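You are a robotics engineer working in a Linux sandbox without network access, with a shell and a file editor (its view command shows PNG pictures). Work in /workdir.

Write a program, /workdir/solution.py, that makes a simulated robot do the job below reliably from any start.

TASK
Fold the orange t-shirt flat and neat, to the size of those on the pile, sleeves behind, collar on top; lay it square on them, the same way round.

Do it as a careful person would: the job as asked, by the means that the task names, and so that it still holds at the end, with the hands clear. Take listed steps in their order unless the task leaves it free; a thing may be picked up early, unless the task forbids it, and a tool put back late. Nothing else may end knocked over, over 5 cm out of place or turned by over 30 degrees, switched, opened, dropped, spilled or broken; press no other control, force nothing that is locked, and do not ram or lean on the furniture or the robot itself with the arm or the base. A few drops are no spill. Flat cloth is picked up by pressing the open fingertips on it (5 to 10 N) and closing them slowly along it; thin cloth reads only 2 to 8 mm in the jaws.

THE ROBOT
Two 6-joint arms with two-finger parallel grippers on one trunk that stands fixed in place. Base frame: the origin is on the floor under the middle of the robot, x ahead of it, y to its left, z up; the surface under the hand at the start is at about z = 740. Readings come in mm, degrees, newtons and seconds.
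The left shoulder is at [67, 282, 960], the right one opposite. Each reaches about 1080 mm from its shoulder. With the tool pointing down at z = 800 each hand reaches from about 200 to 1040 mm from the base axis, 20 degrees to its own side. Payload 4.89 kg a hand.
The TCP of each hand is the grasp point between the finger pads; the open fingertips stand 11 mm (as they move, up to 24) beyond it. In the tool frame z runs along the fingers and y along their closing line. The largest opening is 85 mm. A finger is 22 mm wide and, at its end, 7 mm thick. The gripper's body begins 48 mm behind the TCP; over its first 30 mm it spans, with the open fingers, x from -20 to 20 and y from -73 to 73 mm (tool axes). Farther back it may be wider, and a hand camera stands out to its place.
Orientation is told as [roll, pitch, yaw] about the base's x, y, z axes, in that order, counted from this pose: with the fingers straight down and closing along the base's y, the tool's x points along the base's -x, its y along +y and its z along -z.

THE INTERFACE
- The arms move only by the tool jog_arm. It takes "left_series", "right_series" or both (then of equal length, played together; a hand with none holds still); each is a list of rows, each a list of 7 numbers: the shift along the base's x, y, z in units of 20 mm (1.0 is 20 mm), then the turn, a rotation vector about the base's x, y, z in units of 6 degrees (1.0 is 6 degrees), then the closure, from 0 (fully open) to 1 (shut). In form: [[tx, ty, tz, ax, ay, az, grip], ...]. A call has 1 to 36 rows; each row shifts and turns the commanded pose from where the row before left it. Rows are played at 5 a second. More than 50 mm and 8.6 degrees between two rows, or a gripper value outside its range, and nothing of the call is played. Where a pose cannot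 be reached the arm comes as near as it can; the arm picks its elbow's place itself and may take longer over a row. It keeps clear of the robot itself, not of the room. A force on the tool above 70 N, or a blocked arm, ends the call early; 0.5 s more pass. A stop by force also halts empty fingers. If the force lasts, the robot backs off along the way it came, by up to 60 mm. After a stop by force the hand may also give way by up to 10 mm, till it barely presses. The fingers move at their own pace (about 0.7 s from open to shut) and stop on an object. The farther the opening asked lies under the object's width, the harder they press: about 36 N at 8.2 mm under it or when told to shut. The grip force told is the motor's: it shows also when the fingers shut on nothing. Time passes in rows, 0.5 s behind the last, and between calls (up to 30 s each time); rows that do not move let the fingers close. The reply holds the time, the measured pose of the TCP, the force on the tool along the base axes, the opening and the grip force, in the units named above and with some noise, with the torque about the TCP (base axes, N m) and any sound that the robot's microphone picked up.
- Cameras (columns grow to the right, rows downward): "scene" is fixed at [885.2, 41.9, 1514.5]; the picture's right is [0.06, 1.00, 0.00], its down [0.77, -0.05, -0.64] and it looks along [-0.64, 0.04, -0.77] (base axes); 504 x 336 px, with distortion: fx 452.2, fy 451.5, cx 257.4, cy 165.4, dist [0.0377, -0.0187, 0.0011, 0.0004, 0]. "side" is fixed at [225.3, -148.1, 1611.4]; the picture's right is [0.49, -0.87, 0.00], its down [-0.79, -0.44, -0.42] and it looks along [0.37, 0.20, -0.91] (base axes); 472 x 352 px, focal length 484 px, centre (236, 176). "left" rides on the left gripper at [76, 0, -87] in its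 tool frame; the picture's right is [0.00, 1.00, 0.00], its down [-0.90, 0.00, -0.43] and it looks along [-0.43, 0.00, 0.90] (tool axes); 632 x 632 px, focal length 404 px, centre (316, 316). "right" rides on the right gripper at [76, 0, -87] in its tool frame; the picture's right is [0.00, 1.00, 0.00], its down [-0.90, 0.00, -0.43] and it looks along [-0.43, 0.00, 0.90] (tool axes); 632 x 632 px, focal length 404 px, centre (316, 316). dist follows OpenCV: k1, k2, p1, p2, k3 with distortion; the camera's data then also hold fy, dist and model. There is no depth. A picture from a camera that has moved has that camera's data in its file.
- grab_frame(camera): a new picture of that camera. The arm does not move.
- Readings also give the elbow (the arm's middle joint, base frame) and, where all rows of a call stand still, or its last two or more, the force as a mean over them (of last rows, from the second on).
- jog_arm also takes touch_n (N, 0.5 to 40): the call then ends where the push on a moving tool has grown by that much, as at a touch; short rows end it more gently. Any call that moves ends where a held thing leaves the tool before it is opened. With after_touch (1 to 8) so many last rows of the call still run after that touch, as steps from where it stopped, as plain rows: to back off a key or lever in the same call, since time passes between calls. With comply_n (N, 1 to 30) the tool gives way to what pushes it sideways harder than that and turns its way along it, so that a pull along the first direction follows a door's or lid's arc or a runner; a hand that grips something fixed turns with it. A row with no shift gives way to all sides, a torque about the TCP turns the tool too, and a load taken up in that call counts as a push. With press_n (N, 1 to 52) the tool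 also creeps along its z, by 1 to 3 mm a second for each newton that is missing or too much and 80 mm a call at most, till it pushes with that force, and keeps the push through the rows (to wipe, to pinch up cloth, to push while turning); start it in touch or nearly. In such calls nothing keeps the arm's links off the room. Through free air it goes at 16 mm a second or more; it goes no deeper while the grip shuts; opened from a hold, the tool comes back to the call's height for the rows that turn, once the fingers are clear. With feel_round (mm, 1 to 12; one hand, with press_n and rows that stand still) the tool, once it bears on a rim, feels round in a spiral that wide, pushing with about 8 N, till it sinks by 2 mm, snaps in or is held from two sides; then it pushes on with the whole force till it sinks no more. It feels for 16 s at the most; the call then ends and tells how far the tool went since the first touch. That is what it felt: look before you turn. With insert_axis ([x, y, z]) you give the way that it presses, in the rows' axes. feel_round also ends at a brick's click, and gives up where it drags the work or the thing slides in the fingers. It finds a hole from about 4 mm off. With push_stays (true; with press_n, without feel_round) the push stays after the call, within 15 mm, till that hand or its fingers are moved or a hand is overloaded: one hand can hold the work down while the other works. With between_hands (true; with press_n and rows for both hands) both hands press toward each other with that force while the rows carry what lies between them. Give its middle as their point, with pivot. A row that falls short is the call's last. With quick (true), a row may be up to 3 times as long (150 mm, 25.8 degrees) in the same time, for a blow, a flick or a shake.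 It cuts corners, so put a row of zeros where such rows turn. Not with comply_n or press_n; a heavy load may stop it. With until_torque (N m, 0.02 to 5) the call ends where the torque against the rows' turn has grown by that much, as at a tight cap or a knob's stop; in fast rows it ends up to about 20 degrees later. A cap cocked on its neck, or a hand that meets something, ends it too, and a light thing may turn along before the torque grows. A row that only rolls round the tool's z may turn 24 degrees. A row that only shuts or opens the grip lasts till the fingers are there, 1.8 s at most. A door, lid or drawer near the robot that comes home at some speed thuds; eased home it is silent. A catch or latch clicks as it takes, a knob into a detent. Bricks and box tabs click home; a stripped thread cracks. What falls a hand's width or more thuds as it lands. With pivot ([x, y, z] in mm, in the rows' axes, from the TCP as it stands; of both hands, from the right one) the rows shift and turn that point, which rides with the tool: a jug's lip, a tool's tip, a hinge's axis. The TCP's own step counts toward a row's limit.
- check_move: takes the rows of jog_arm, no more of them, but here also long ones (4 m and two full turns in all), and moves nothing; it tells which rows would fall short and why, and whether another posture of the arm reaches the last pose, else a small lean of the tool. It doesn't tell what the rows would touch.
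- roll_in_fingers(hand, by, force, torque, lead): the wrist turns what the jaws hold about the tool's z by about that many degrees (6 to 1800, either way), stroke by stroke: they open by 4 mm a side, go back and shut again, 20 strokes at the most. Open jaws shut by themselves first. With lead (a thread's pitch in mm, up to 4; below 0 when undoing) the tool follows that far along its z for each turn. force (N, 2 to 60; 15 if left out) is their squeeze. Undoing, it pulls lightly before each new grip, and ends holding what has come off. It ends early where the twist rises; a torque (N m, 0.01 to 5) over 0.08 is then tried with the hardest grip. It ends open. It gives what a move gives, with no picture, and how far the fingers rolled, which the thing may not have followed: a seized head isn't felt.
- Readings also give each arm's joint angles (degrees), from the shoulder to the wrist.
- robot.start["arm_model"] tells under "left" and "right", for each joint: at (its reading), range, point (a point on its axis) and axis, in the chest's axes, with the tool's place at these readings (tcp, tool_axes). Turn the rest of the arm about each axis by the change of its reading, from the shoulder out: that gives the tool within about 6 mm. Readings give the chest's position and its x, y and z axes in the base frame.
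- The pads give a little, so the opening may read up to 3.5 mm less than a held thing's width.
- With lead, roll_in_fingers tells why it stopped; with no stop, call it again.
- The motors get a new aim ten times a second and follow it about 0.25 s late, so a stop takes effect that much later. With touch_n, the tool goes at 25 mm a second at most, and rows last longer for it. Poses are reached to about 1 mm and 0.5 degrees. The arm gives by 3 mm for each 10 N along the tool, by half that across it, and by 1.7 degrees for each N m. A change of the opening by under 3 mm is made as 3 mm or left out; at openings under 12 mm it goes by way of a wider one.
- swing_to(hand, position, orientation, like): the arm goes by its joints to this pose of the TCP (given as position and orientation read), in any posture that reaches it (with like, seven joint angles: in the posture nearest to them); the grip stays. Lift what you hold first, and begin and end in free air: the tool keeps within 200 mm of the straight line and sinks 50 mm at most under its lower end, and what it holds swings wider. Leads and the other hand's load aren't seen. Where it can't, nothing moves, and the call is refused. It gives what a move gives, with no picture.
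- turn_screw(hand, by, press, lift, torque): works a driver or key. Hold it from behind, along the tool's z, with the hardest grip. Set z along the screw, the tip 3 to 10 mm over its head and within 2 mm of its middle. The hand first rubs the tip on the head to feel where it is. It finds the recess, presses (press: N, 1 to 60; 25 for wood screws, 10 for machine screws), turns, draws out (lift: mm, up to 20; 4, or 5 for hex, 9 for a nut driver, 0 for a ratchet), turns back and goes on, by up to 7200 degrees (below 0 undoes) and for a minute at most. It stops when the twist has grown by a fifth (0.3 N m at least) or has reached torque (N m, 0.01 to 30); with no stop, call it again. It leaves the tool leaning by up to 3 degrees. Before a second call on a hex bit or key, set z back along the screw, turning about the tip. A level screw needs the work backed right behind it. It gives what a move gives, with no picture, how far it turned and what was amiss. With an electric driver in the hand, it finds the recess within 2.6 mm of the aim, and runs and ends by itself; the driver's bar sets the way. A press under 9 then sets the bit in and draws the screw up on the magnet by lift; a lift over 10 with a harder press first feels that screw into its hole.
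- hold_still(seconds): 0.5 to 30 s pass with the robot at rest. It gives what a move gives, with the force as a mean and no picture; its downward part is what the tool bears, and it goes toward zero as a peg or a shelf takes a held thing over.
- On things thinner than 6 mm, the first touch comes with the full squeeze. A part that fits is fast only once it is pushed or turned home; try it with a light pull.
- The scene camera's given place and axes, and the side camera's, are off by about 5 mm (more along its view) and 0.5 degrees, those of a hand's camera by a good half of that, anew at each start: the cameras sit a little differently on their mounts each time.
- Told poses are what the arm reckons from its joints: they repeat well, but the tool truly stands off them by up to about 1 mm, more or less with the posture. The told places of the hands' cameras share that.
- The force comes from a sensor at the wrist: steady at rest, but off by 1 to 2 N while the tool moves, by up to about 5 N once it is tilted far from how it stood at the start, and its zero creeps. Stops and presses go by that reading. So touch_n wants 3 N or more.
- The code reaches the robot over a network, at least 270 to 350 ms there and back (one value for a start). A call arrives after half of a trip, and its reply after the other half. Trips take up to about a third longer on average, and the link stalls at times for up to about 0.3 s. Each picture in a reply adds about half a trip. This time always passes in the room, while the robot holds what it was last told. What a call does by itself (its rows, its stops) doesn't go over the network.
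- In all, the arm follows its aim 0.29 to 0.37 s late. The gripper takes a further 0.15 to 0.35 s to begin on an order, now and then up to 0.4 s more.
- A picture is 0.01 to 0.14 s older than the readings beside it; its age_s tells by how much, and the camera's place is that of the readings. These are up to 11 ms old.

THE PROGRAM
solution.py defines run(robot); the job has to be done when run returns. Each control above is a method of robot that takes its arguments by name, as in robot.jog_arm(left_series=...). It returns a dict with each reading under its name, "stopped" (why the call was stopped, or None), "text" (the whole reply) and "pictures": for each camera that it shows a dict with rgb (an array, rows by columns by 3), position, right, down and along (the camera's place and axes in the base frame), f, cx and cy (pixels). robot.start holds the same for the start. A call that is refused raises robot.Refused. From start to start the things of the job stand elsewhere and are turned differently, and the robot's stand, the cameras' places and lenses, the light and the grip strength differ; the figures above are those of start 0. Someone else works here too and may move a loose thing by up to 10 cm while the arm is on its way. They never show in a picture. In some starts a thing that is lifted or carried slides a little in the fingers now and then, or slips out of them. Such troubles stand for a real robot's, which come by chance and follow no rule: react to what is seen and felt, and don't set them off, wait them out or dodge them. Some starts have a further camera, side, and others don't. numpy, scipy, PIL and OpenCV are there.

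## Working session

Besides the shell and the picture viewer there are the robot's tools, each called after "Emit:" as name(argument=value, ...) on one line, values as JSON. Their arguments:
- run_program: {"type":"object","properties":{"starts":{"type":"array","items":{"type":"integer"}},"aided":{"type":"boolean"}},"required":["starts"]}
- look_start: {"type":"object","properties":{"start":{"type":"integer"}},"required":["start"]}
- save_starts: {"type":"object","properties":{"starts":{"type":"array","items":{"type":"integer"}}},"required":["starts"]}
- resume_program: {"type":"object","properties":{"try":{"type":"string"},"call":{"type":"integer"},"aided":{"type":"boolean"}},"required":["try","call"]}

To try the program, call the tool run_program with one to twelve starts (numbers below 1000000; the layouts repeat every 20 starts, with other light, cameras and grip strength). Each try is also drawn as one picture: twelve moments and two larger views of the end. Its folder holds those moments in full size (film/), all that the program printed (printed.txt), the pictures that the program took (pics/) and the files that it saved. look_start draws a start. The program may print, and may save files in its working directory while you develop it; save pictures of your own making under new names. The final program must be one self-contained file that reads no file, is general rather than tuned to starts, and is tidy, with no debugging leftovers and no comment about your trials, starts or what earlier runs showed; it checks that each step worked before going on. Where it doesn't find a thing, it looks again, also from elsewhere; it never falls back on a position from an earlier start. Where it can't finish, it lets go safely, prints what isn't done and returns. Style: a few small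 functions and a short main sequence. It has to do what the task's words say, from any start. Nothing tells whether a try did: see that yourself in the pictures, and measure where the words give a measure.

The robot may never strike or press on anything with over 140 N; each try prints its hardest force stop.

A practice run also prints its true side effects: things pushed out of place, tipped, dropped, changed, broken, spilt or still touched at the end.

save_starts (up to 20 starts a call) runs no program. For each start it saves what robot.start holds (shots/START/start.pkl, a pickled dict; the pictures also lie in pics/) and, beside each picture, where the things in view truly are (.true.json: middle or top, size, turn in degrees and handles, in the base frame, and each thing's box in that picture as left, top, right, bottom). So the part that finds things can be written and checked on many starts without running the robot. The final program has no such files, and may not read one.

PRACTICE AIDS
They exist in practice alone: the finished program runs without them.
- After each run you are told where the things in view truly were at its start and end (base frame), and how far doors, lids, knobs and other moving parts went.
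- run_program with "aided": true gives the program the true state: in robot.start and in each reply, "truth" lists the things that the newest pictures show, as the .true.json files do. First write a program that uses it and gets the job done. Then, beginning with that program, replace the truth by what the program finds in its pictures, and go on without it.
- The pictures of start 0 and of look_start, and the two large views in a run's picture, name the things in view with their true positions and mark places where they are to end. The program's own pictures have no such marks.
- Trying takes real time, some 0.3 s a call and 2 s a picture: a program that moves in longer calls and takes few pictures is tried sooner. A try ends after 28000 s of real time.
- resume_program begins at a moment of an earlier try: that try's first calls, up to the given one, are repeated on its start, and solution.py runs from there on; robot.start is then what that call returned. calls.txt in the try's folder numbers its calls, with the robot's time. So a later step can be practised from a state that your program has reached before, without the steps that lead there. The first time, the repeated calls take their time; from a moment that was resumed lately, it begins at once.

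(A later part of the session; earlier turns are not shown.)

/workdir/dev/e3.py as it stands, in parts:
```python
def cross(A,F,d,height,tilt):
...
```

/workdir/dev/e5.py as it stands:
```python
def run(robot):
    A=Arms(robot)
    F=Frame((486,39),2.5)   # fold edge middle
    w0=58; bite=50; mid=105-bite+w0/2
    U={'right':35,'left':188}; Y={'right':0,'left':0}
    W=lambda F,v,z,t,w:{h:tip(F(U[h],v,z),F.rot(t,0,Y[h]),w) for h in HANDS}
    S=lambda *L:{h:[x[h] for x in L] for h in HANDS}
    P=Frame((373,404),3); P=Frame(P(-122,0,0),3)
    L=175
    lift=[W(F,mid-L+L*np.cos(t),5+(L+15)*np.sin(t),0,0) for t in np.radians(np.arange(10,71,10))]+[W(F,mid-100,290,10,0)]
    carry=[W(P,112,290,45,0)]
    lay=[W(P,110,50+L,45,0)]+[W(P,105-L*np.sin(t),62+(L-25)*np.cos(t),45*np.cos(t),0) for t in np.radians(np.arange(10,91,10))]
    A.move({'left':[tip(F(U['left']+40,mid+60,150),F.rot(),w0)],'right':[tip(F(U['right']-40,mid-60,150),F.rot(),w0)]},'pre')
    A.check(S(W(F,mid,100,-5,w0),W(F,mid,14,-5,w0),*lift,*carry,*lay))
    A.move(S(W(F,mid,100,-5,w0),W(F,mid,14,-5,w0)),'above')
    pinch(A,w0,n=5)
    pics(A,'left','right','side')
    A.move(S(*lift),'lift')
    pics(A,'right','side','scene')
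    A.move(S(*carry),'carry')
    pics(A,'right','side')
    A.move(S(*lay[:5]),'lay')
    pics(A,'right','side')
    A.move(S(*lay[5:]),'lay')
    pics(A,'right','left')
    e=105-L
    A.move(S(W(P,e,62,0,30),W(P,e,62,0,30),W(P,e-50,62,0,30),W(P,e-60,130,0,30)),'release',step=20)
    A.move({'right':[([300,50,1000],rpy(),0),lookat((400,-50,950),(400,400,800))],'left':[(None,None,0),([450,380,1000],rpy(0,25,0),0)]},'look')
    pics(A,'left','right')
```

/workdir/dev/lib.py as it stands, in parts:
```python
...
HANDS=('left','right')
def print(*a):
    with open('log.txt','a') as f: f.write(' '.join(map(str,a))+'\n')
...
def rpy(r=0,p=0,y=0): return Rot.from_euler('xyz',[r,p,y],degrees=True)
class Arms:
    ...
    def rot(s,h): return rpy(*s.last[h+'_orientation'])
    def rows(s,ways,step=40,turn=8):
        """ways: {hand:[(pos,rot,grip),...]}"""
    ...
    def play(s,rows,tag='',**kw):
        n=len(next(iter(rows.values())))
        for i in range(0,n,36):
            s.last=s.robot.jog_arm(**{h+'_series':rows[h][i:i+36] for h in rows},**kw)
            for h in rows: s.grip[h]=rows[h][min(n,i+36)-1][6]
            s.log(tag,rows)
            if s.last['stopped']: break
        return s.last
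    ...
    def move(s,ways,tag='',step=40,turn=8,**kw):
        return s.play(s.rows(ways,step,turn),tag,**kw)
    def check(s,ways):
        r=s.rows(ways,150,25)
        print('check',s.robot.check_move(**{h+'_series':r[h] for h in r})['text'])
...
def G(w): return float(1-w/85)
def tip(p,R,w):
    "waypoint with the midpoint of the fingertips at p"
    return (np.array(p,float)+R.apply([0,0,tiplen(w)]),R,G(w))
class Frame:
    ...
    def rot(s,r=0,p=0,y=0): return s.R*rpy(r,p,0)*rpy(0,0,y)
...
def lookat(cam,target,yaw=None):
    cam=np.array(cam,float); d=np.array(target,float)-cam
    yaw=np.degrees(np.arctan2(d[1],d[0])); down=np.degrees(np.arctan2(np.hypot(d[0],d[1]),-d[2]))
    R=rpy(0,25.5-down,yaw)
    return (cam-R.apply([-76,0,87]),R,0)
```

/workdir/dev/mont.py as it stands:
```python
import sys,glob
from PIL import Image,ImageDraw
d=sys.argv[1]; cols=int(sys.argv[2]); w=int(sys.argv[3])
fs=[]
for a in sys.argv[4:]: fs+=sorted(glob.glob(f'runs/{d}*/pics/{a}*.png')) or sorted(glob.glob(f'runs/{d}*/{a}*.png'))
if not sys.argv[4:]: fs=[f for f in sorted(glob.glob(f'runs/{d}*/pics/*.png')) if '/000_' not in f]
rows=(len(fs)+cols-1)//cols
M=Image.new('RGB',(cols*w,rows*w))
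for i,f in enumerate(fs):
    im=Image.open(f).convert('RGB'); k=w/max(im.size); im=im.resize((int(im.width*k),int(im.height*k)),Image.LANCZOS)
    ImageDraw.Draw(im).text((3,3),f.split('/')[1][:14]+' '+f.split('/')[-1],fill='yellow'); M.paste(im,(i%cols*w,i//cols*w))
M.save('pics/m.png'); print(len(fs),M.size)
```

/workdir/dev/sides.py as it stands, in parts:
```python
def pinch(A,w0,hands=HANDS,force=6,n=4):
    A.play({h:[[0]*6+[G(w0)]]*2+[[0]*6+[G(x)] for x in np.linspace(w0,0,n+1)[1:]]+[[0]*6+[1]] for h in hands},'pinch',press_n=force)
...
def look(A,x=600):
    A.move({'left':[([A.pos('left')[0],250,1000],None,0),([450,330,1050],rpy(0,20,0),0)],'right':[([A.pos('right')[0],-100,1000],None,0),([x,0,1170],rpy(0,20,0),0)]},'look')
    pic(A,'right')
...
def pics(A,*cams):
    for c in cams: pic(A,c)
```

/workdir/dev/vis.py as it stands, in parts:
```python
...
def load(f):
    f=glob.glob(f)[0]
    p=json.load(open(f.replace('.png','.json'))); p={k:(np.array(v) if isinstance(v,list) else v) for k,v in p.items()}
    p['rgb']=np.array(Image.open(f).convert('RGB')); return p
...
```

View /workdir/pics/m.png

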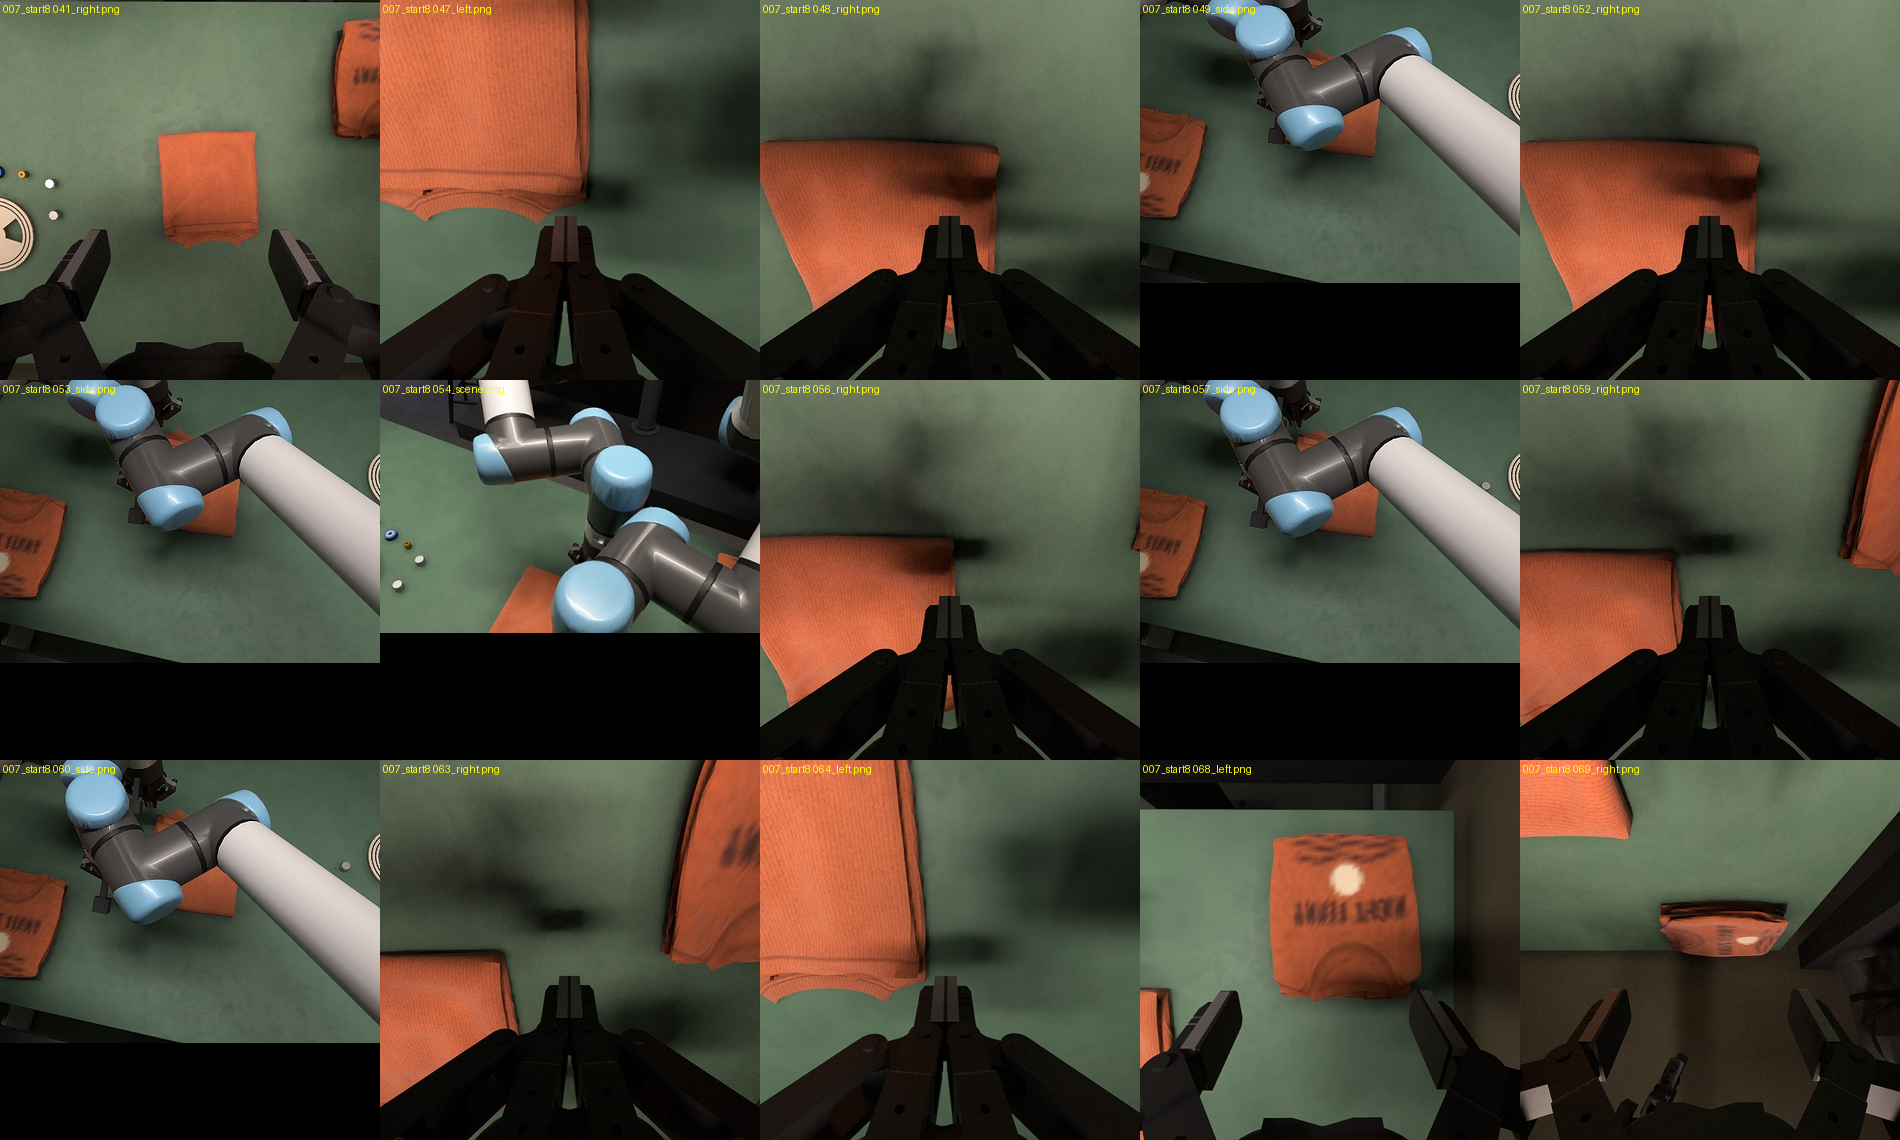

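```bash
cd /workdir; cat > dev/kin.py <<'E'
import pickle,numpy as np
from scipy.spatial.transform import Rotation as Rot
_S=pickle.load(open('/workdir/shots/0/start.pkl','rb'))['arm_model']
J=[0,1,3,4,5,6]
def fk(h,q):
    m=_S[h]; R=np.eye(3); t=np.zeros(3); pts=[]; ax=[]
    for j,a in zip(J,q):
        p=R@np.array(m['point'][j])+t; w=R@np.array(m['axis'][j]); w/=np.linalg.norm(w); pts.append(p+[0,0,960]); ax.append(w)
        Q=Rot.from_rotvec(w*np.radians(a-m['at'][j])).as_matrix(); R=Q@R; t=Q@(t-p)+p
    return np.array(pts),np.array(ax),R@np.array(m['tcp'])+t+[0,0,960],R
def q0(h): return np.array([_S[h]['at'][j] for j in J])
def ik(h,p,R,q):
    q=q.copy(); lim=np.array([_S[h]['range'][j] for j in J])
    for _ in range(200):
        pts,ax,tcp,Rc=fk(h,q)
        e=np.r_[p-tcp,200*(R*Rot.from_matrix(Rc).inv()).as_rotvec()]
        n=np.linalg.norm(e)
        if n<.2: break
        Jm=np.vstack([np.cross(ax,tcp-pts).T,200*ax.T])
        q=np.clip(q+np.degrees(Jm.T@np.linalg.solve(Jm@Jm.T+100*np.eye(6),e*min(1,40/n))),lim[:,0],lim[:,1])
    return q,n
def caps(h,q):
    P,a,tcp,R=fk(h,q); inn=(P[1]-P[0])/138; up=R@[0,0,1]; w3=P[5]+100*up; f=(w3-P[4])/100
    ue=P[2]+131*inn
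    return {'sh':(P[0],P[1]+10*inn,62),'upper':(P[1],ue,52),'elbow':(ue+10*inn,P[2]+5*inn,60),'fore':(P[2],P[3],40),'w1':(P[3]-20*inn,P[4],42),'w2':(P[4]-20*f,w3,42),'tool':(w3+20*up,tcp+100*up,42),
            'cam':(tcp+R@[-76,0,95],tcp+R@[-40,0,120],20),'fing':(tcp+R@[0,35,55],tcp+R@[0,-35,55],22)}
def spheres(h,q):
    N=[];C=[];Rr=[]
    for n,(a,b,r) in caps(h,q).items():
        k=int(np.linalg.norm(a-b)/15)+2
        for t in np.linspace(0,1,k): N.append(n);C.append(a+(b-a)*t);Rr.append(r)
    return N,np.array(C),np.array(Rr)
def report(poses,Q=None,tag='',show=True):
    Q=Q or {h:q0(h) for h in poses}; s=tag+' '; S={}; res={}
    for h,(p,R,*_) in poses.items():
        Q[h],e=ik(h,np.array(p,float),R,Q.get(h,q0(h))); S[h]=spheres(h,Q[h]); res[h]=e
        s+='%s %s%s '%(h[0],np.round(Q[h]).astype(int).tolist(),' SHORT %.0f'%e if e>1 else '')
    if len(S)==2:
        (n1,c1,r1),(n2,c2,r2)=S['left'],S['right']
        D=np.linalg.norm(c1[:,None]-c2[None],axis=2)-r1[:,None]-r2; i,j=np.unravel_index(D.argmin(),D.shape)
        s+='gap %.0f %s/%s '%(D[i,j],n1[i],n2[j]); res['gap']=D[i,j]
    if 'left' in S:
        n1,c1,r1=S['left']; i=np.argmax(c1[:,1]+r1); s+='ymax %.0f %s'%(c1[i,1]+r1[i],n1[i]); res['ymax']=c1[i,1]+r1[i]
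    if show: __builtins__['print'](s) if isinstance(__builtins__,dict) else __builtins__.print(s)
    return Q,res
E
cat > dev/k1.py <<'E'
import sys; sys.path.insert(0,'dev')
from lib import *; from kin import *
from builtins import print
report({'left':((678,146,870),rpy(-4,0,2)),'right':((506,107,874),rpy(-4,0,2))},tag='blocked')
report({'left':((651,174,864),rpy(0,0,2)),'right':((447,190,887),rpy(7,0,2))},tag='blocked')
report({'left':((711,127,773),rpy(0,0,-87)),'right':((718,-29,772),rpy(0,0,93))},tag='ok')
report({'left':((264,103,768),rpy(0,0,-87)),'right':((271,-52,768),rpy(0,0,93))},tag='ok')
for near,far in (('right','left'),('left','right')):
  for sp in (10,15):
    print(near,'near, splay',sp)
    F=Frame((486,39),2.5); U={near:35,far:188}; Pp={near:-sp,far:sp}
    W=lambda F,v,z,t,w:{h:tip(F(U[h],v,z),F.rot(t)*rpy(0,Pp[h]),w) for h in HANDS}
    P=Frame((373,404),3); P=Frame(P(-122,0,0),3); Q=None
    for tag,w in (('grip',W(F,84,10,-5,0)),('lift',W(F,-16,290,10,0)),('carry',W(P,112,290,45,0)),('mid',W(P,0,190,35,0)),('end',W(P,-70,62,0,0)),('sweep',W(P,-130,62,0,0))):
        Q,_=report(w,Q,tag)
E
python3 dev/k1.py
```

```text
blocked l [11, 32, 91, 124, 86, 13] r [40, 35, 83, 116, 93, 38] gap -1 w2/w2 ymax 482 sh
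blocked l [11, 29, 96, 125, 90, 13] r [45, 35, 84, 124, 85, 43] gap 7 w2/tool ymax 482 sh
ok l [13, 44, 85, 129, 90, -74] r [21, 50, 73, 124, 90, -72] gap 72 tool/tool ymax 482 sh
ok l [36, 14, 144, 158, 90, -51] r [42, 18, 136, 154, 90, -51] gap 71 tool/tool ymax 482 sh
right near, splay 10
grip l [11, 43, 86, 120, 83, 13] r [43, 44, 88, 137, 100, 40] gap 50 w2/w2 ymax 482 sh
lift l [23, 43, 40, 70, 94, 27] r [30, 12, 95, 120, 86, 29] gap 59 cam/tool ymax 482 sh
carry l [-7, -6, 119, 102, 135, 5] r [66, 46, 60, 151, 81, 71] gap 44 fore/tool ymax 513 w1
mid l [3, 2, 121, 107, 123, 14] r [63, 39, 83, 157, 83, 66] gap 52 w2/w2 ymax 482 sh
end l [-7, 9, 131, 130, 91, -4] r [66, 48, 71, 124, 99, 63] gap 27 upper/w1 ymax 515 w1
sweep l [1, 11, 128, 129, 89, 4] r [64, 41, 84, 130, 99, 61] gap 45 w2/w2 ymax 482 sh
right near, splay 15
grip l [11, 45, 81, 113, 82, 12] r [44, 44, 91, 143, 104, 40] gap 81 cam/tool ymax 482 sh
lift l [23, 48, 32, 62, 92, 27] r [31, 10, 98, 127, 89, 30] gap 81 cam/tool ymax 482 sh
carry l [-7, -3, 115, 95, 134, 9] r [68, 46, 60, 154, 87, 72] gap 31 upper/w2 ymax 518 w1
mid l [3, 5, 117, 100, 122, 17] r [65, 39, 84, 160, 88, 67] gap 55 sh/cam ymax 482 sh
end l [-7, 11, 127, 123, 91, -4] r [68, 48, 73, 127, 104, 64] gap 7 upper/w2 ymax 517 w1
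sweep l [1, 13, 125, 123, 89, 4] r [66, 41, 86, 134, 103, 62] gap 37 upper/tool ymax 482 sh
left near, splay 10
grip l [18, 27, 125, 163, 89, 21] r [32, 65, 40, 95, 89, 30] gap 58 tool/cam ymax 482 sh
lift l [34, 15, 88, 105, 104, 35] r [22, 40, 48, 82, 77, 18] gap 55 w2/w2 ymax 482 sh
carry l [-13, -49, 148, 122, 131, -22] r [52, 64, 24, 118, 54, 55] gap 58 tool/cam ymax 503 fing
mid l [11, -33, 150, 119, 126, 10] r [48, 50, 58, 127, 59, 47] gap 59 tool/cam ymax 513 elbow
end l [-14, -31, 164, 145, 88, -11] SHORT 25 r [52, 63, 39, 95, 83, 48] gap 45 tool/cam ymax 491 w1
sweep l [6, -17, 162, 155, 91, 8] r [49, 54, 56, 103, 83, 46] gap 59 tool/cam ymax 482 sh
left near, splay 15
grip l [19, 28, 128, 171, 91, 22] r [32, 70, 31, 86, 87, 29] gap 81 tool/cam ymax 482 sh
lift l [35, 14, 91, 111, 107, 36] r [21, 45, 39, 73, 76, 16] gap 81 tool/cam ymax 482 sh
carry l [-16, -55, 151, 127, 127, -30] r [51, 69, 13, 108, 49, 51] gap 81 tool/cam ymax 503 fing
mid l [12, -37, 153, 124, 127, 7] r [47, 52, 53, 120, 55, 44] gap 81 tool/cam ymax 520 elbow
end l [-16, -39, 164, 145, 87, -12] SHORT 66 r [51, 66, 32, 88, 79, 47] gap 54 tool/cam ymax 489 w1
sweep l [7, -16, 164, 163, 92, 9] SHORT 12 r [48, 56, 52, 97, 80, 44] gap 73 tool/cam ymax 482 sh
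```

```bash
cd /workdir; sed -i "s/Y={'right':0,'left':0}/Y={'right':-9,'left':9}/; s/F.rot(t,0,Y\[h\])/F.rot(t)*rpy(0,Y[h])/" dev/e5.py; cat dev/lib.py dev/sides.py dev/e5.py > solution.py
```

```text
(no output)
```

Emit:
resume_program(try="005_start8", call=29, aided=true)

```text
start 8: the program ran to its end; ended at 121 s after 24 calls; force stops 0; side effects: none; picture: runs/008_start8/film.png
truly, at the start (base frame, mm): orange t-shirt middle [514.0, 40.0, 742.0], its own corners (two of the hem, then the upper outer ends) [[264.0, -155.0, 742.0], [245.0, 209.0, 743.0], [626.0, 321.0, 743.0], [655.0, -227.0, 743.0]], the middle of its top edge [738.0, 52.0, 742.0], 100% lying open; player knob middle [590.0, -305.0, 748.0], turned -90.0 degrees; player knob middle [660.0, -300.0, 748.0], turned -90.0 degrees; motor pulley middle [570.0, -365.0, 748.0], turned -90.0 degrees; folded orange t-shirt middle [373.0, 404.0, 771.0], turned -87.0 degrees; folded orange t-shirt middle [383.0, 411.0, 750.0], turned -89.0 degrees; idler wheel middle [565.0, -427.0, 746.0], turned -90.0 degrees; small platter middle [705.0, -435.0, 746.0], turned -80.0 degrees; single adapter middle [560.0, -500.0, 746.0], turned -90.0 degrees
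truly, at the end (base frame, mm): orange t-shirt middle [359.0, 382.0, 789.0], its own corners (two of the hem, then the upper outer ends) [[459.0, 513.0, 783.0], [472.0, 329.0, 790.0], [391.0, 417.0, 793.0], [408.0, 416.0, 782.0]], the middle of its top edge [484.0, 376.0, 783.0], 32% lying open; folded orange t-shirt middle [373.0, 404.0, 771.0], turned -87.0 degrees; folded orange t-shirt middle [383.0, 411.0, 750.0], turned -89.0 degrees
```

```bash
cd /workdir; uniq runs/008*/log.txt | cut -c1-400; python3 dev/mont.py 008 5 380
```

```text
pre        t=86.4 real=1 l (707 192 909) (0 0 2) F(0 0 0) w58.0 g0 | r (480 62 910) (0 0 2) F(1 -0 1) w58.5 g0  
check every row is in reach
above      t=88.9 real=5 l (674 133 773) (-5 9 2) F(0 -0 -0) w58.0 g0 | r (514 126 772) (-5 -9 3) F(0 0 1) w58.5 g0  
pinch      t=93.8 real=67 l (673 132 772) (-5 9 2) F(-1 -1 7) w8.5 g27 | r (516 126 771) (-5 -9 3) F(-0 -2 6) w8.5 g33  
   truth  c (591 60 751) top 786.0 own (706 29 747) (699 109 747) (627 16 749) (613 116 745) neck (720 74 742) 0.25
lift       t=98.1 real=138 l (678 27 1049) (10 9 4) F(-0 1 -1) w8.5 g26 | r (518 20 1050) (10 -8 1) F(0 0 0) w8.0 g32  
   truth  c (589 26 928) top 1063.0 own (696 16 792) (703 31 996) (623 26 904) (617 -10 741) neck (715 36 948) 0.09
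   truth  c (589 26 928) top 1063.0 own (697 11 792) (703 32 996) (623 26 904) (617 -10 741) neck (715 39 948) 0.1
   truth  c (589 26 928) top 1063.0 own (697 19 792) (703 32 996) (623 26 904) (617 -10 741) neck (715 39 948) 0.09
carry      t=104.0 real=205 l (439 504 1048) (46 6 9) F(2 1 -0) w8.0 g25 | r (278 495 1046) (46 -6 -4) F(0 1 1) w7.5 g30  
   truth  c (354 511 933) top 1058.0 own (465 512 795) (464 531 1003) (388 526 910) (407 414 783) neck (481 538 959) 0.13
   truth  c (354 511 933) top 1058.0 own (465 510 795) (464 531 1003) (388 526 910) (407 414 783) neck (481 538 959) 0.13
lay        t=108.0 real=250 l (443 388 937) (35 7 8) F(2 1 0) w8.0 g25 | r (283 379 936) (35 -7 -2) F(-0 1 2) w7.5 g31  
   truth  c (356 436 850) top 948.0 own (460 512 782) (468 413 889) (387 446 807) (407 416 784) neck (482 427 844) 0.2
lay        t=111.0 real=282 l (447 338 826) (0 9 3) F(-1 0 2) w8.0 g24 | r (286 329 826) (0 -9 3) F(2 -0 3) w7.5 g30  
   truth  c (359 394 796) top 840.0 own (459 513 783) (471 338 783) (391 418 793) (408 416 782) neck (484 377 784) 0.26
release    t=114.7 real=316 l (449 278 892) (-0 9 3) F(0 0 -1) w30.0 g0 | r (290 270 892) (0 -9 3) F(-0 -1 0) w29.5 g0  
look       t=119.6 real=323 r (400 66 945) (-0 -46 90) F(-1 1 2) w85.2 g0 | l (450 380 1000) (0 25 -0) F(1 -0 -1) w85.2 g0  
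   truth  c (359 382 789) top 819.0 own (459 513 783) (472 329 790) (391 417 793) (408 416 782) neck (484 376 783) 0.32
15 (1900, 1140)
```

View /workdir/pics/m.png

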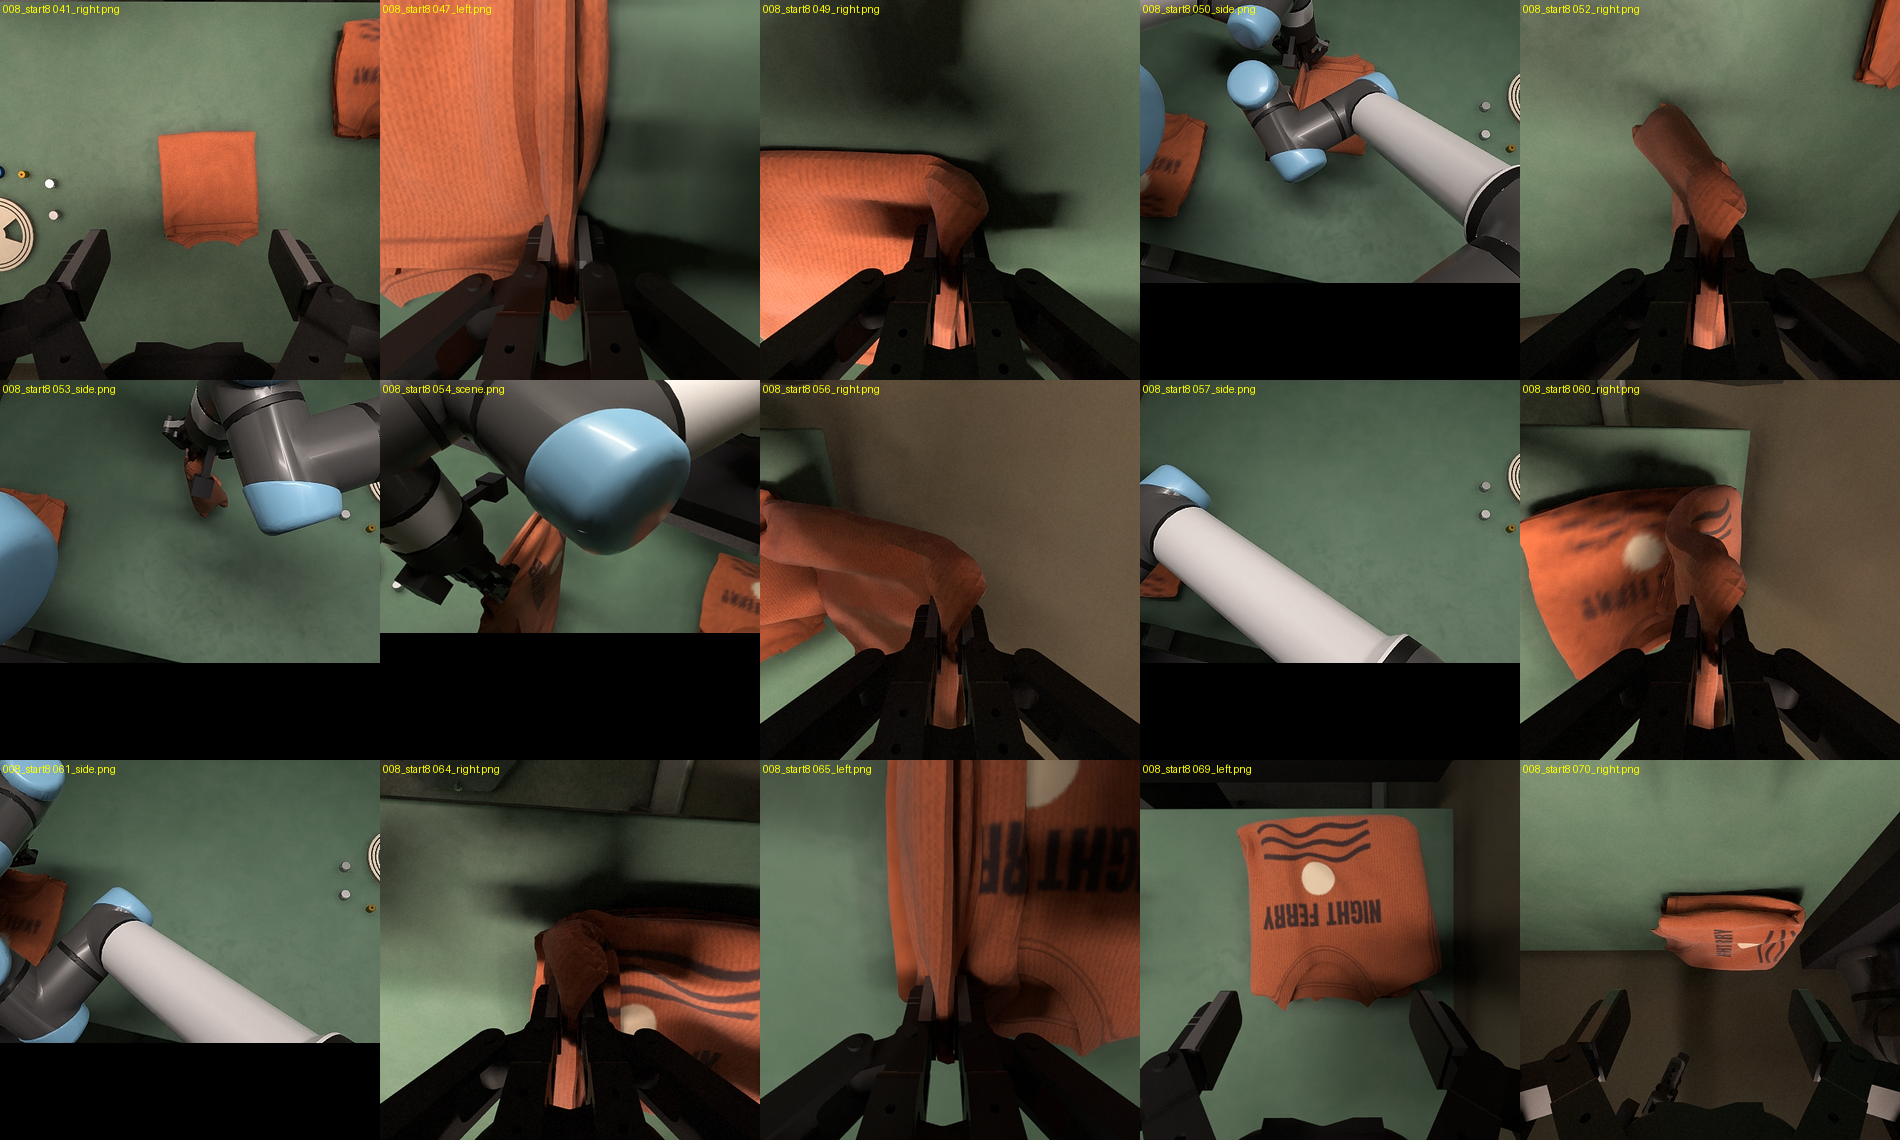

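```bash
cd /workdir; cat > dev/e6.py <<'E'
S=lambda *L:{h:[x[h] for x in L] for h in HANDS}
SG={'left':1,'right':-1}
def spinW(C,a,z,w=40,turn=120):
    F=Frame(C.o,C.yaw+a)
    return {h:tip(F(SG[h]*78,SG[h]*68,z),F.rot(0,0,-turn/2),w) for h in HANDS}
def endW(F,u,z,w,lean,t=0,V=78):
    "F.x points from the held end to the fold while it lies face down"
    return {h:tip(F(u,SG[h]*V,z),F.R*rpy(0,t)*rpy(lean[h])*rpy(0,0,-90*SG[h]),w) for h in HANDS}
def plan(C,P,turn=120):
    E=Frame(Frame(C.o,C.yaw+turn)(113,0,0),C.yaw+turn-180)
    w0=58; bite=50; mid=bite-w0/2; L=176
    l0={'left':0,'right':8}; l1={'left':16,'right':16}
    grip=[endW(E,mid,100,w0,l0,-5,100),endW(E,mid,50,w0,l0,-5),endW(E,mid,14,w0,l0,-5)]
    lift=[endW(E,mid+L-L*np.cos(t),5+(L+15)*np.sin(t),0,l0) for t in np.radians(np.arange(10,71,10))]+[endW(E,mid+130,260,0,l0)]
    carry=[endW(P,-122,260,0,l1,15)]
    lay=[endW(P,-122,50+L,0,l1,15)]+[endW(P,-122+(L-5)*np.sin(t),62+(L-25)*np.cos(t),0,l1,15*np.cos(t)) for t in np.radians(np.arange(10,91,10))]
    e=-122+L-5
    rel=[endW(P,e,62,30,l1)]*2+[endW(P,e+60,62,30,l1),endW(P,e+70,130,30,l1)]
    return w0,grip,lift,carry,lay,rel
def run(robot):
    A=Arms(robot)
    C=Frame(Frame((486,39),2.5)(113,0,0),2.5); P=Frame((373,404),3)
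    A.move(S(spinW(C,0,120),spinW(C,0,14)),'above')
    A.play({h:[[0]*6+[G(40)]]*2 for h in HANDS},'press',press_n=5)
    r=A.rows(S(*[spinW(C,a,14) for a in np.arange(0,121,6)]))
    r={h:[x[:2]+[0]+x[3:] for x in r[h][1:]] for h in r}
    A.play(r,'spin',press_n=5)
    A.move(S(spinW(C,120,120)),'up')
    look(A)
    w0,grip,lift,carry,lay,rel=plan(C,P)
    A.move({'left':[(None,None,None)],'right':[([450,-50,950],rpy(),None)]},'pre')
    A.check(S(*grip,*lift,*carry,*lay[::2],*rel[2:]))
    A.move(S(*grip),'above')
    pinch(A,w0,n=5)
    pics(A,'left','right')
    A.move(S(*lift),'lift')
    pics(A,'right','side','scene')
    A.move(S(*carry),'carry')
    pics(A,'right')
    A.move(S(*lay[:5]),'lay')
    pics(A,'right')
    A.move(S(*lay[5:]),'lay')
    pics(A,'right','left')
    A.move(S(*rel),'release',step=20)
    A.move({'right':[([400,50,1000],rpy(0,0,90),0),lookat((400,-50,950),(400,400,800))],'left':[(None,None,0),([450,380,1000],rpy(0,25,0),0)]},'look')
    pics(A,'left','right')
E
cat > dev/k2.py <<'E'
import sys; sys.path.insert(0,'dev')
from lib import *; from kin import *
exec(open('dev/e6.py').read())
from builtins import print
C=Frame(Frame((486,39),2.5)(113,0,0),2.5)
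Q=None
for a in (0,60,120): Q,_=report(spinW(C,a,14),Q,'spin')
for P in (Frame((373,404),3),Frame((428,422),3),Frame((360,410),-1),Frame((362,366),5),Frame((390,402),12),Frame((408,487),0)):
    w0,grip,lift,carry,lay,rel=plan(C,P); Q=None; print(P.o)
    for tag,w in (('grip',grip[-1]),('lift',lift[-1]),('carry',carry[0]),('lay0',lay[0]),('mid',lay[4]),('end',lay[-1]),('sweep',rel[-1])):
        Q,_=report(w,Q,tag,show=tag not in('grip','lift','lay0') or P.o[0]==373)
E
python3 dev/k2.py; cat dev/lib.py dev/sides.py dev/e6.py > solution.py
```

```text
spin l [15, 41, 91, 132, 90, -42] r [28, 34, 105, 139, 90, 85] gap 93 w2/w2 ymax 482 sh
spin l [15, 31, 110, 141, 90, 17] r [21, 40, 94, 133, 90, 19] gap 95 fing/fing ymax 482 sh
spin l [24, 29, 114, 143, 90, 87] r [24, 51, 72, 122, 90, -38] gap 56 w2/w2 ymax 482 sh
[373. 404. 740.]
grip l [11, 33, 108, 145, 86, -137] r [40, 38, 102, 147, 96, 7] gap 49 w2/tool ymax 482 sh
lift l [20, 32, 66, 98, 90, -128] r [26, 14, 94, 116, 89, -7] gap 68 w2/tool ymax 482 sh
carry l [-28, -40, 134, 88, 111, -116] r [58, 32, 70, 107, 69, -32] gap 51 w2/tool ymax 538 cam
lay0 l [-28, -39, 139, 93, 111, -116] r [58, 33, 73, 112, 69, -32] gap 51 w2/tool ymax 538 cam
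mid l [-21, -16, 135, 113, 109, -108] r [52, 41, 67, 113, 71, -39] gap 58 w2/tool ymax 555 w1
end l [-20, 4, 144, 154, 105, -108] r [51, 49, 71, 133, 79, -41] gap 59 w2/tool ymax 556 w1
sweep l [-17, 3, 130, 137, 105, -105] r [48, 51, 58, 120, 79, -44] gap 61 w2/tool ymax 567 w1
[428. 422. 740.]
carry l [-26, -28, 129, 93, 111, -114] r [55, 38, 61, 102, 68, -35] gap 53 w2/tool ymax 556 cam
mid l [-20, -7, 128, 115, 109, -108] r [50, 48, 55, 107, 71, -41] gap 59 w2/tool ymax 574 w1
end l [-20, 11, 136, 152, 105, -108] r [49, 55, 60, 127, 79, -43] gap 59 w2/tool ymax 575 w1
sweep l [-18, 10, 121, 136, 105, -105] r [46, 58, 43, 112, 78, -46] gap 61 w2/tool ymax 585 w1
[360. 410. 740.]
carry l [-32, -42, 135, 89, 112, -125] r [60, 32, 70, 110, 69, -26] gap 40 w2/tool ymax 550 cam
mid l [-22, -18, 137, 115, 109, -114] r [53, 40, 69, 116, 72, -33] gap 53 w2/tool ymax 554 w1
end l [-22, 3, 146, 156, 105, -113] r [53, 49, 73, 135, 81, -35] gap 54 w2/tool ymax 556 w1
sweep l [-18, 2, 132, 139, 105, -109] r [49, 49, 62, 123, 80, -39] gap 58 w2/tool ymax 565 w1
[362. 366. 740.]
carry l [-20, -41, 133, 82, 109, -105] r [56, 26, 78, 109, 68, -36] gap 61 w2/tool ymax 513 w1
mid l [-15, -18, 135, 109, 108, -101] r [50, 36, 75, 115, 71, -42] gap 64 w2/tool ymax 532 w1
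end l [-15, 3, 145, 151, 106, -100] r [50, 45, 79, 136, 79, -44] gap 64 w2/tool ymax 533 w1
sweep l [-13, 1, 131, 135, 106, -98] r [46, 46, 66, 123, 78, -48] gap 65 w2/tool ymax 543 w1
[390. 402. 740.]
carry l [-24, -36, 131, 84, 109, -102] r [55, 33, 67, 101, 68, -45] gap 63 w2/tool ymax 532 w1
mid l [-21, -14, 133, 110, 107, -99] r [50, 45, 60, 105, 70, -50] gap 64 w2/tool ymax 560 w1
end l [-20, 5, 142, 150, 106, -99] r [49, 53, 64, 127, 77, -51] gap 64 w2/tool ymax 562 w1
sweep l [-19, 5, 127, 134, 106, -97] r [47, 57, 46, 112, 77, -54] gap 65 w2/tool ymax 580 w1
[408. 487. 740.]
carry l [-40, -30, 132, 101, 112, -132] r [59, 46, 46, 99, 69, -27] gap 27 w1/tool ymax 625 cam
mid l [-30, -8, 131, 121, 110, -122] r [54, 55, 41, 103, 71, -33] gap 44 w2/tool ymax 625 cam
end l [-30, 10, 138, 157, 104, -121] r [53, 62, 47, 122, 80, -36] gap 45 w2/tool ymax 625 cam
sweep l [-25, 9, 124, 140, 104, -116] r [50, 66, 28, 106, 80, -39] gap 51 w2/tool ymax 625 cam
```

Emit:
resume_program(try="005_start8", call=29, aided=true)

```text
start 8: the program ran to its end; ended at 141 s after 27 calls; force stops 0; side effects: none; picture: runs/009_start8/film.png
truly, at the start (base frame, mm): orange t-shirt middle [514.0, 40.0, 742.0], its own corners (two of the hem, then the upper outer ends) [[264.0, -155.0, 742.0], [245.0, 209.0, 743.0], [626.0, 321.0, 743.0], [655.0, -227.0, 743.0]], the middle of its top edge [738.0, 52.0, 742.0], 100% lying open; player knob middle [590.0, -305.0, 748.0], turned -90.0 degrees; player knob middle [660.0, -300.0, 748.0], turned -90.0 degrees; motor pulley middle [570.0, -365.0, 748.0], turned -90.0 degrees; folded orange t-shirt middle [373.0, 404.0, 771.0], turned -87.0 degrees; folded orange t-shirt middle [383.0, 411.0, 750.0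], turned -89.0 degrees; idler wheel middle [565.0, -427.0, 746.0], turned -90.0 degrees; small platter middle [705.0, -435.0, 746.0], turned -80.0 degrees; single adapter middle [560.0, -500.0, 746.0], turned -90.0 degrees
truly, at the end (base frame, mm): orange t-shirt middle [367.0, 406.0, 794.0], its own corners (two of the hem, then the upper outer ends) [[478.0, 455.0, 791.0], [489.0, 370.0, 793.0], [386.0, 450.0, 790.0], [371.0, 365.0, 793.0]], the middle of its top edge [478.0, 414.0, 791.0], 28% lying open; folded orange t-shirt middle [373.0, 404.0, 771.0], turned -87.0 degrees; folded orange t-shirt middle [383.0, 411.0, 750.0], turned -89.0 degrees
```

```bash
cd /workdir; uniq runs/009*/log.txt | cut -c1-400; python3 dev/mont.py 009 5 380
```

```text
above      t=87.0 real=7 l (673 115 776) (0 0 -57) F(0 0 1) w39.5 g0 | r (524 -28 777) (0 0 -58) F(1 -0 2) w40.0 g0  
press      t=88.4 real=17 l (674 115 773) (0 0 -57) F(0 0 2) w40.0 g0 | r (524 -28 775) (0 0 -58) F(0 -0 2) w40.0 g0  
spin       t=93.3 real=83 l (500 74 771) (-0 -0 63) F(0 2 4) w40.0 g1 | r (699 14 772) (-0 0 63) F(-0 -2 5) w40.0 g0  
up         t=94.8 real=97 l (499 73 880) (0 0 62) F(0 0 -1) w39.5 g0 | r (697 15 880) (0 -0 62) F(-0 -0 0) w40.0 g0  
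look       t=98.7 real=100 l (450 330 1051) (-0 20 -0) F(1 0 -1) w84.8 g0 | r (600 0 1170) (-0 20 -0) F(0 -0 0) w85.2 g0  
   truth  c (602 37 750) top 774.0 own (579 155 746) (508 112 747) (627 90 749) (542 28 748) neck (533 146 742) 0.3
pre        t=101.5 real=103 l (450 329 1051) (-0 20 0) F(1 -0 -1) w84.8 g0 | r (450 -50 951) (0 0 -0) F(1 -0 1) w85.2 g0  
check every row is in reach
above      t=107.2 real=110 l (614 166 773) (5 -0 -148) F(-0 0 0) w58.0 g0 | r (480 80 773) (-5 -8 33) F(0 -1 1) w58.5 g0  
pinch      t=117.1 real=242 l (614 165 771) (5 0 -148) F(-1 -1 6) w6.0 g17 | r (481 80 772) (-5 -8 33) F(1 0 6) w6.0 g16  
   truth  c (594 52 750) top 781.0 own (585 169 757) (494 106 758) (617 107 748) (534 43 747) neck (535 148 762) 0.27
lift       t=120.9 real=292 l (684 54 1022) (0 -0 -147) F(-0 0 -1) w4.8 g34 | r (550 -32 1021) (0 -8 32) F(-0 -0 -0) w4.8 g34  
   truth  c (618 10 906) top 1035.0 own (658 61 1011) (564 -4 1003) (656 39 933) (574 -7 919) neck (607 41 1018) 0.09
   truth  c (620 6 906) top 1035.0 own (658 61 1010) (564 -4 1003) (657 38 932) (576 -9 919) neck (606 41 1017) 0.1
   truth  c (619 7 906) top 1035.0 own (658 61 1010) (564 -4 1003) (656 38 933) (575 -9 919) neck (606 41 1018) 0.09
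carry      t=126.4 real=343 l (254 469 1021) (-16 16 -92) F(2 0 -0) w4.8 g34 | r (262 313 1021) (16 -16 89) F(0 -0 0) w4.8 g34  
   truth  c (253 401 907) top 1038.0 own (234 453 1013) (239 343 1005) (254 445 930) (243 361 911) neck (218 402 1014) 0.09
lay        t=129.0 real=367 l (362 475 940) (-12 16 -90) F(1 0 -0) w4.8 g34 | r (371 319 940) (12 -16 90) F(-0 -0 0) w4.8 g34  
   truth  c (325 404 841) top 956.0 own (343 458 931) (348 349 924) (350 449 842) (341 365 827) neck (327 407 932) 0.16
lay        t=131.6 real=393 l (418 479 826) (-0 16 -87) F(1 1 2) w4.8 g33 | r (426 322 825) (-0 -16 93) F(0 0 3) w4.8 g33  
   truth  c (358 406 796) top 848.0 own (406 465 816) (415 351 822) (385 449 790) (364 366 793) neck (395 411 831) 0.23
release    t=135.2 real=429 l (488 481 891) (0 16 -87) F(0 1 -0) w29.5 g0 | r (496 326 892) (0 -16 93) F(0 0 0) w30.0 g0  
look       t=139.9 real=436 r (400 65 944) (-0 -46 90) F(-1 0 2) w85.2 g0 | l (450 380 1000) (0 25 -0) F(1 0 -1) w85.2 g0  
   truth  c (367 406 794) top 824.0 own (478 455 791) (489 370 793) (386 450 790) (371 365 793) neck (478 414 791) 0.28
13 (1900, 1140)
```

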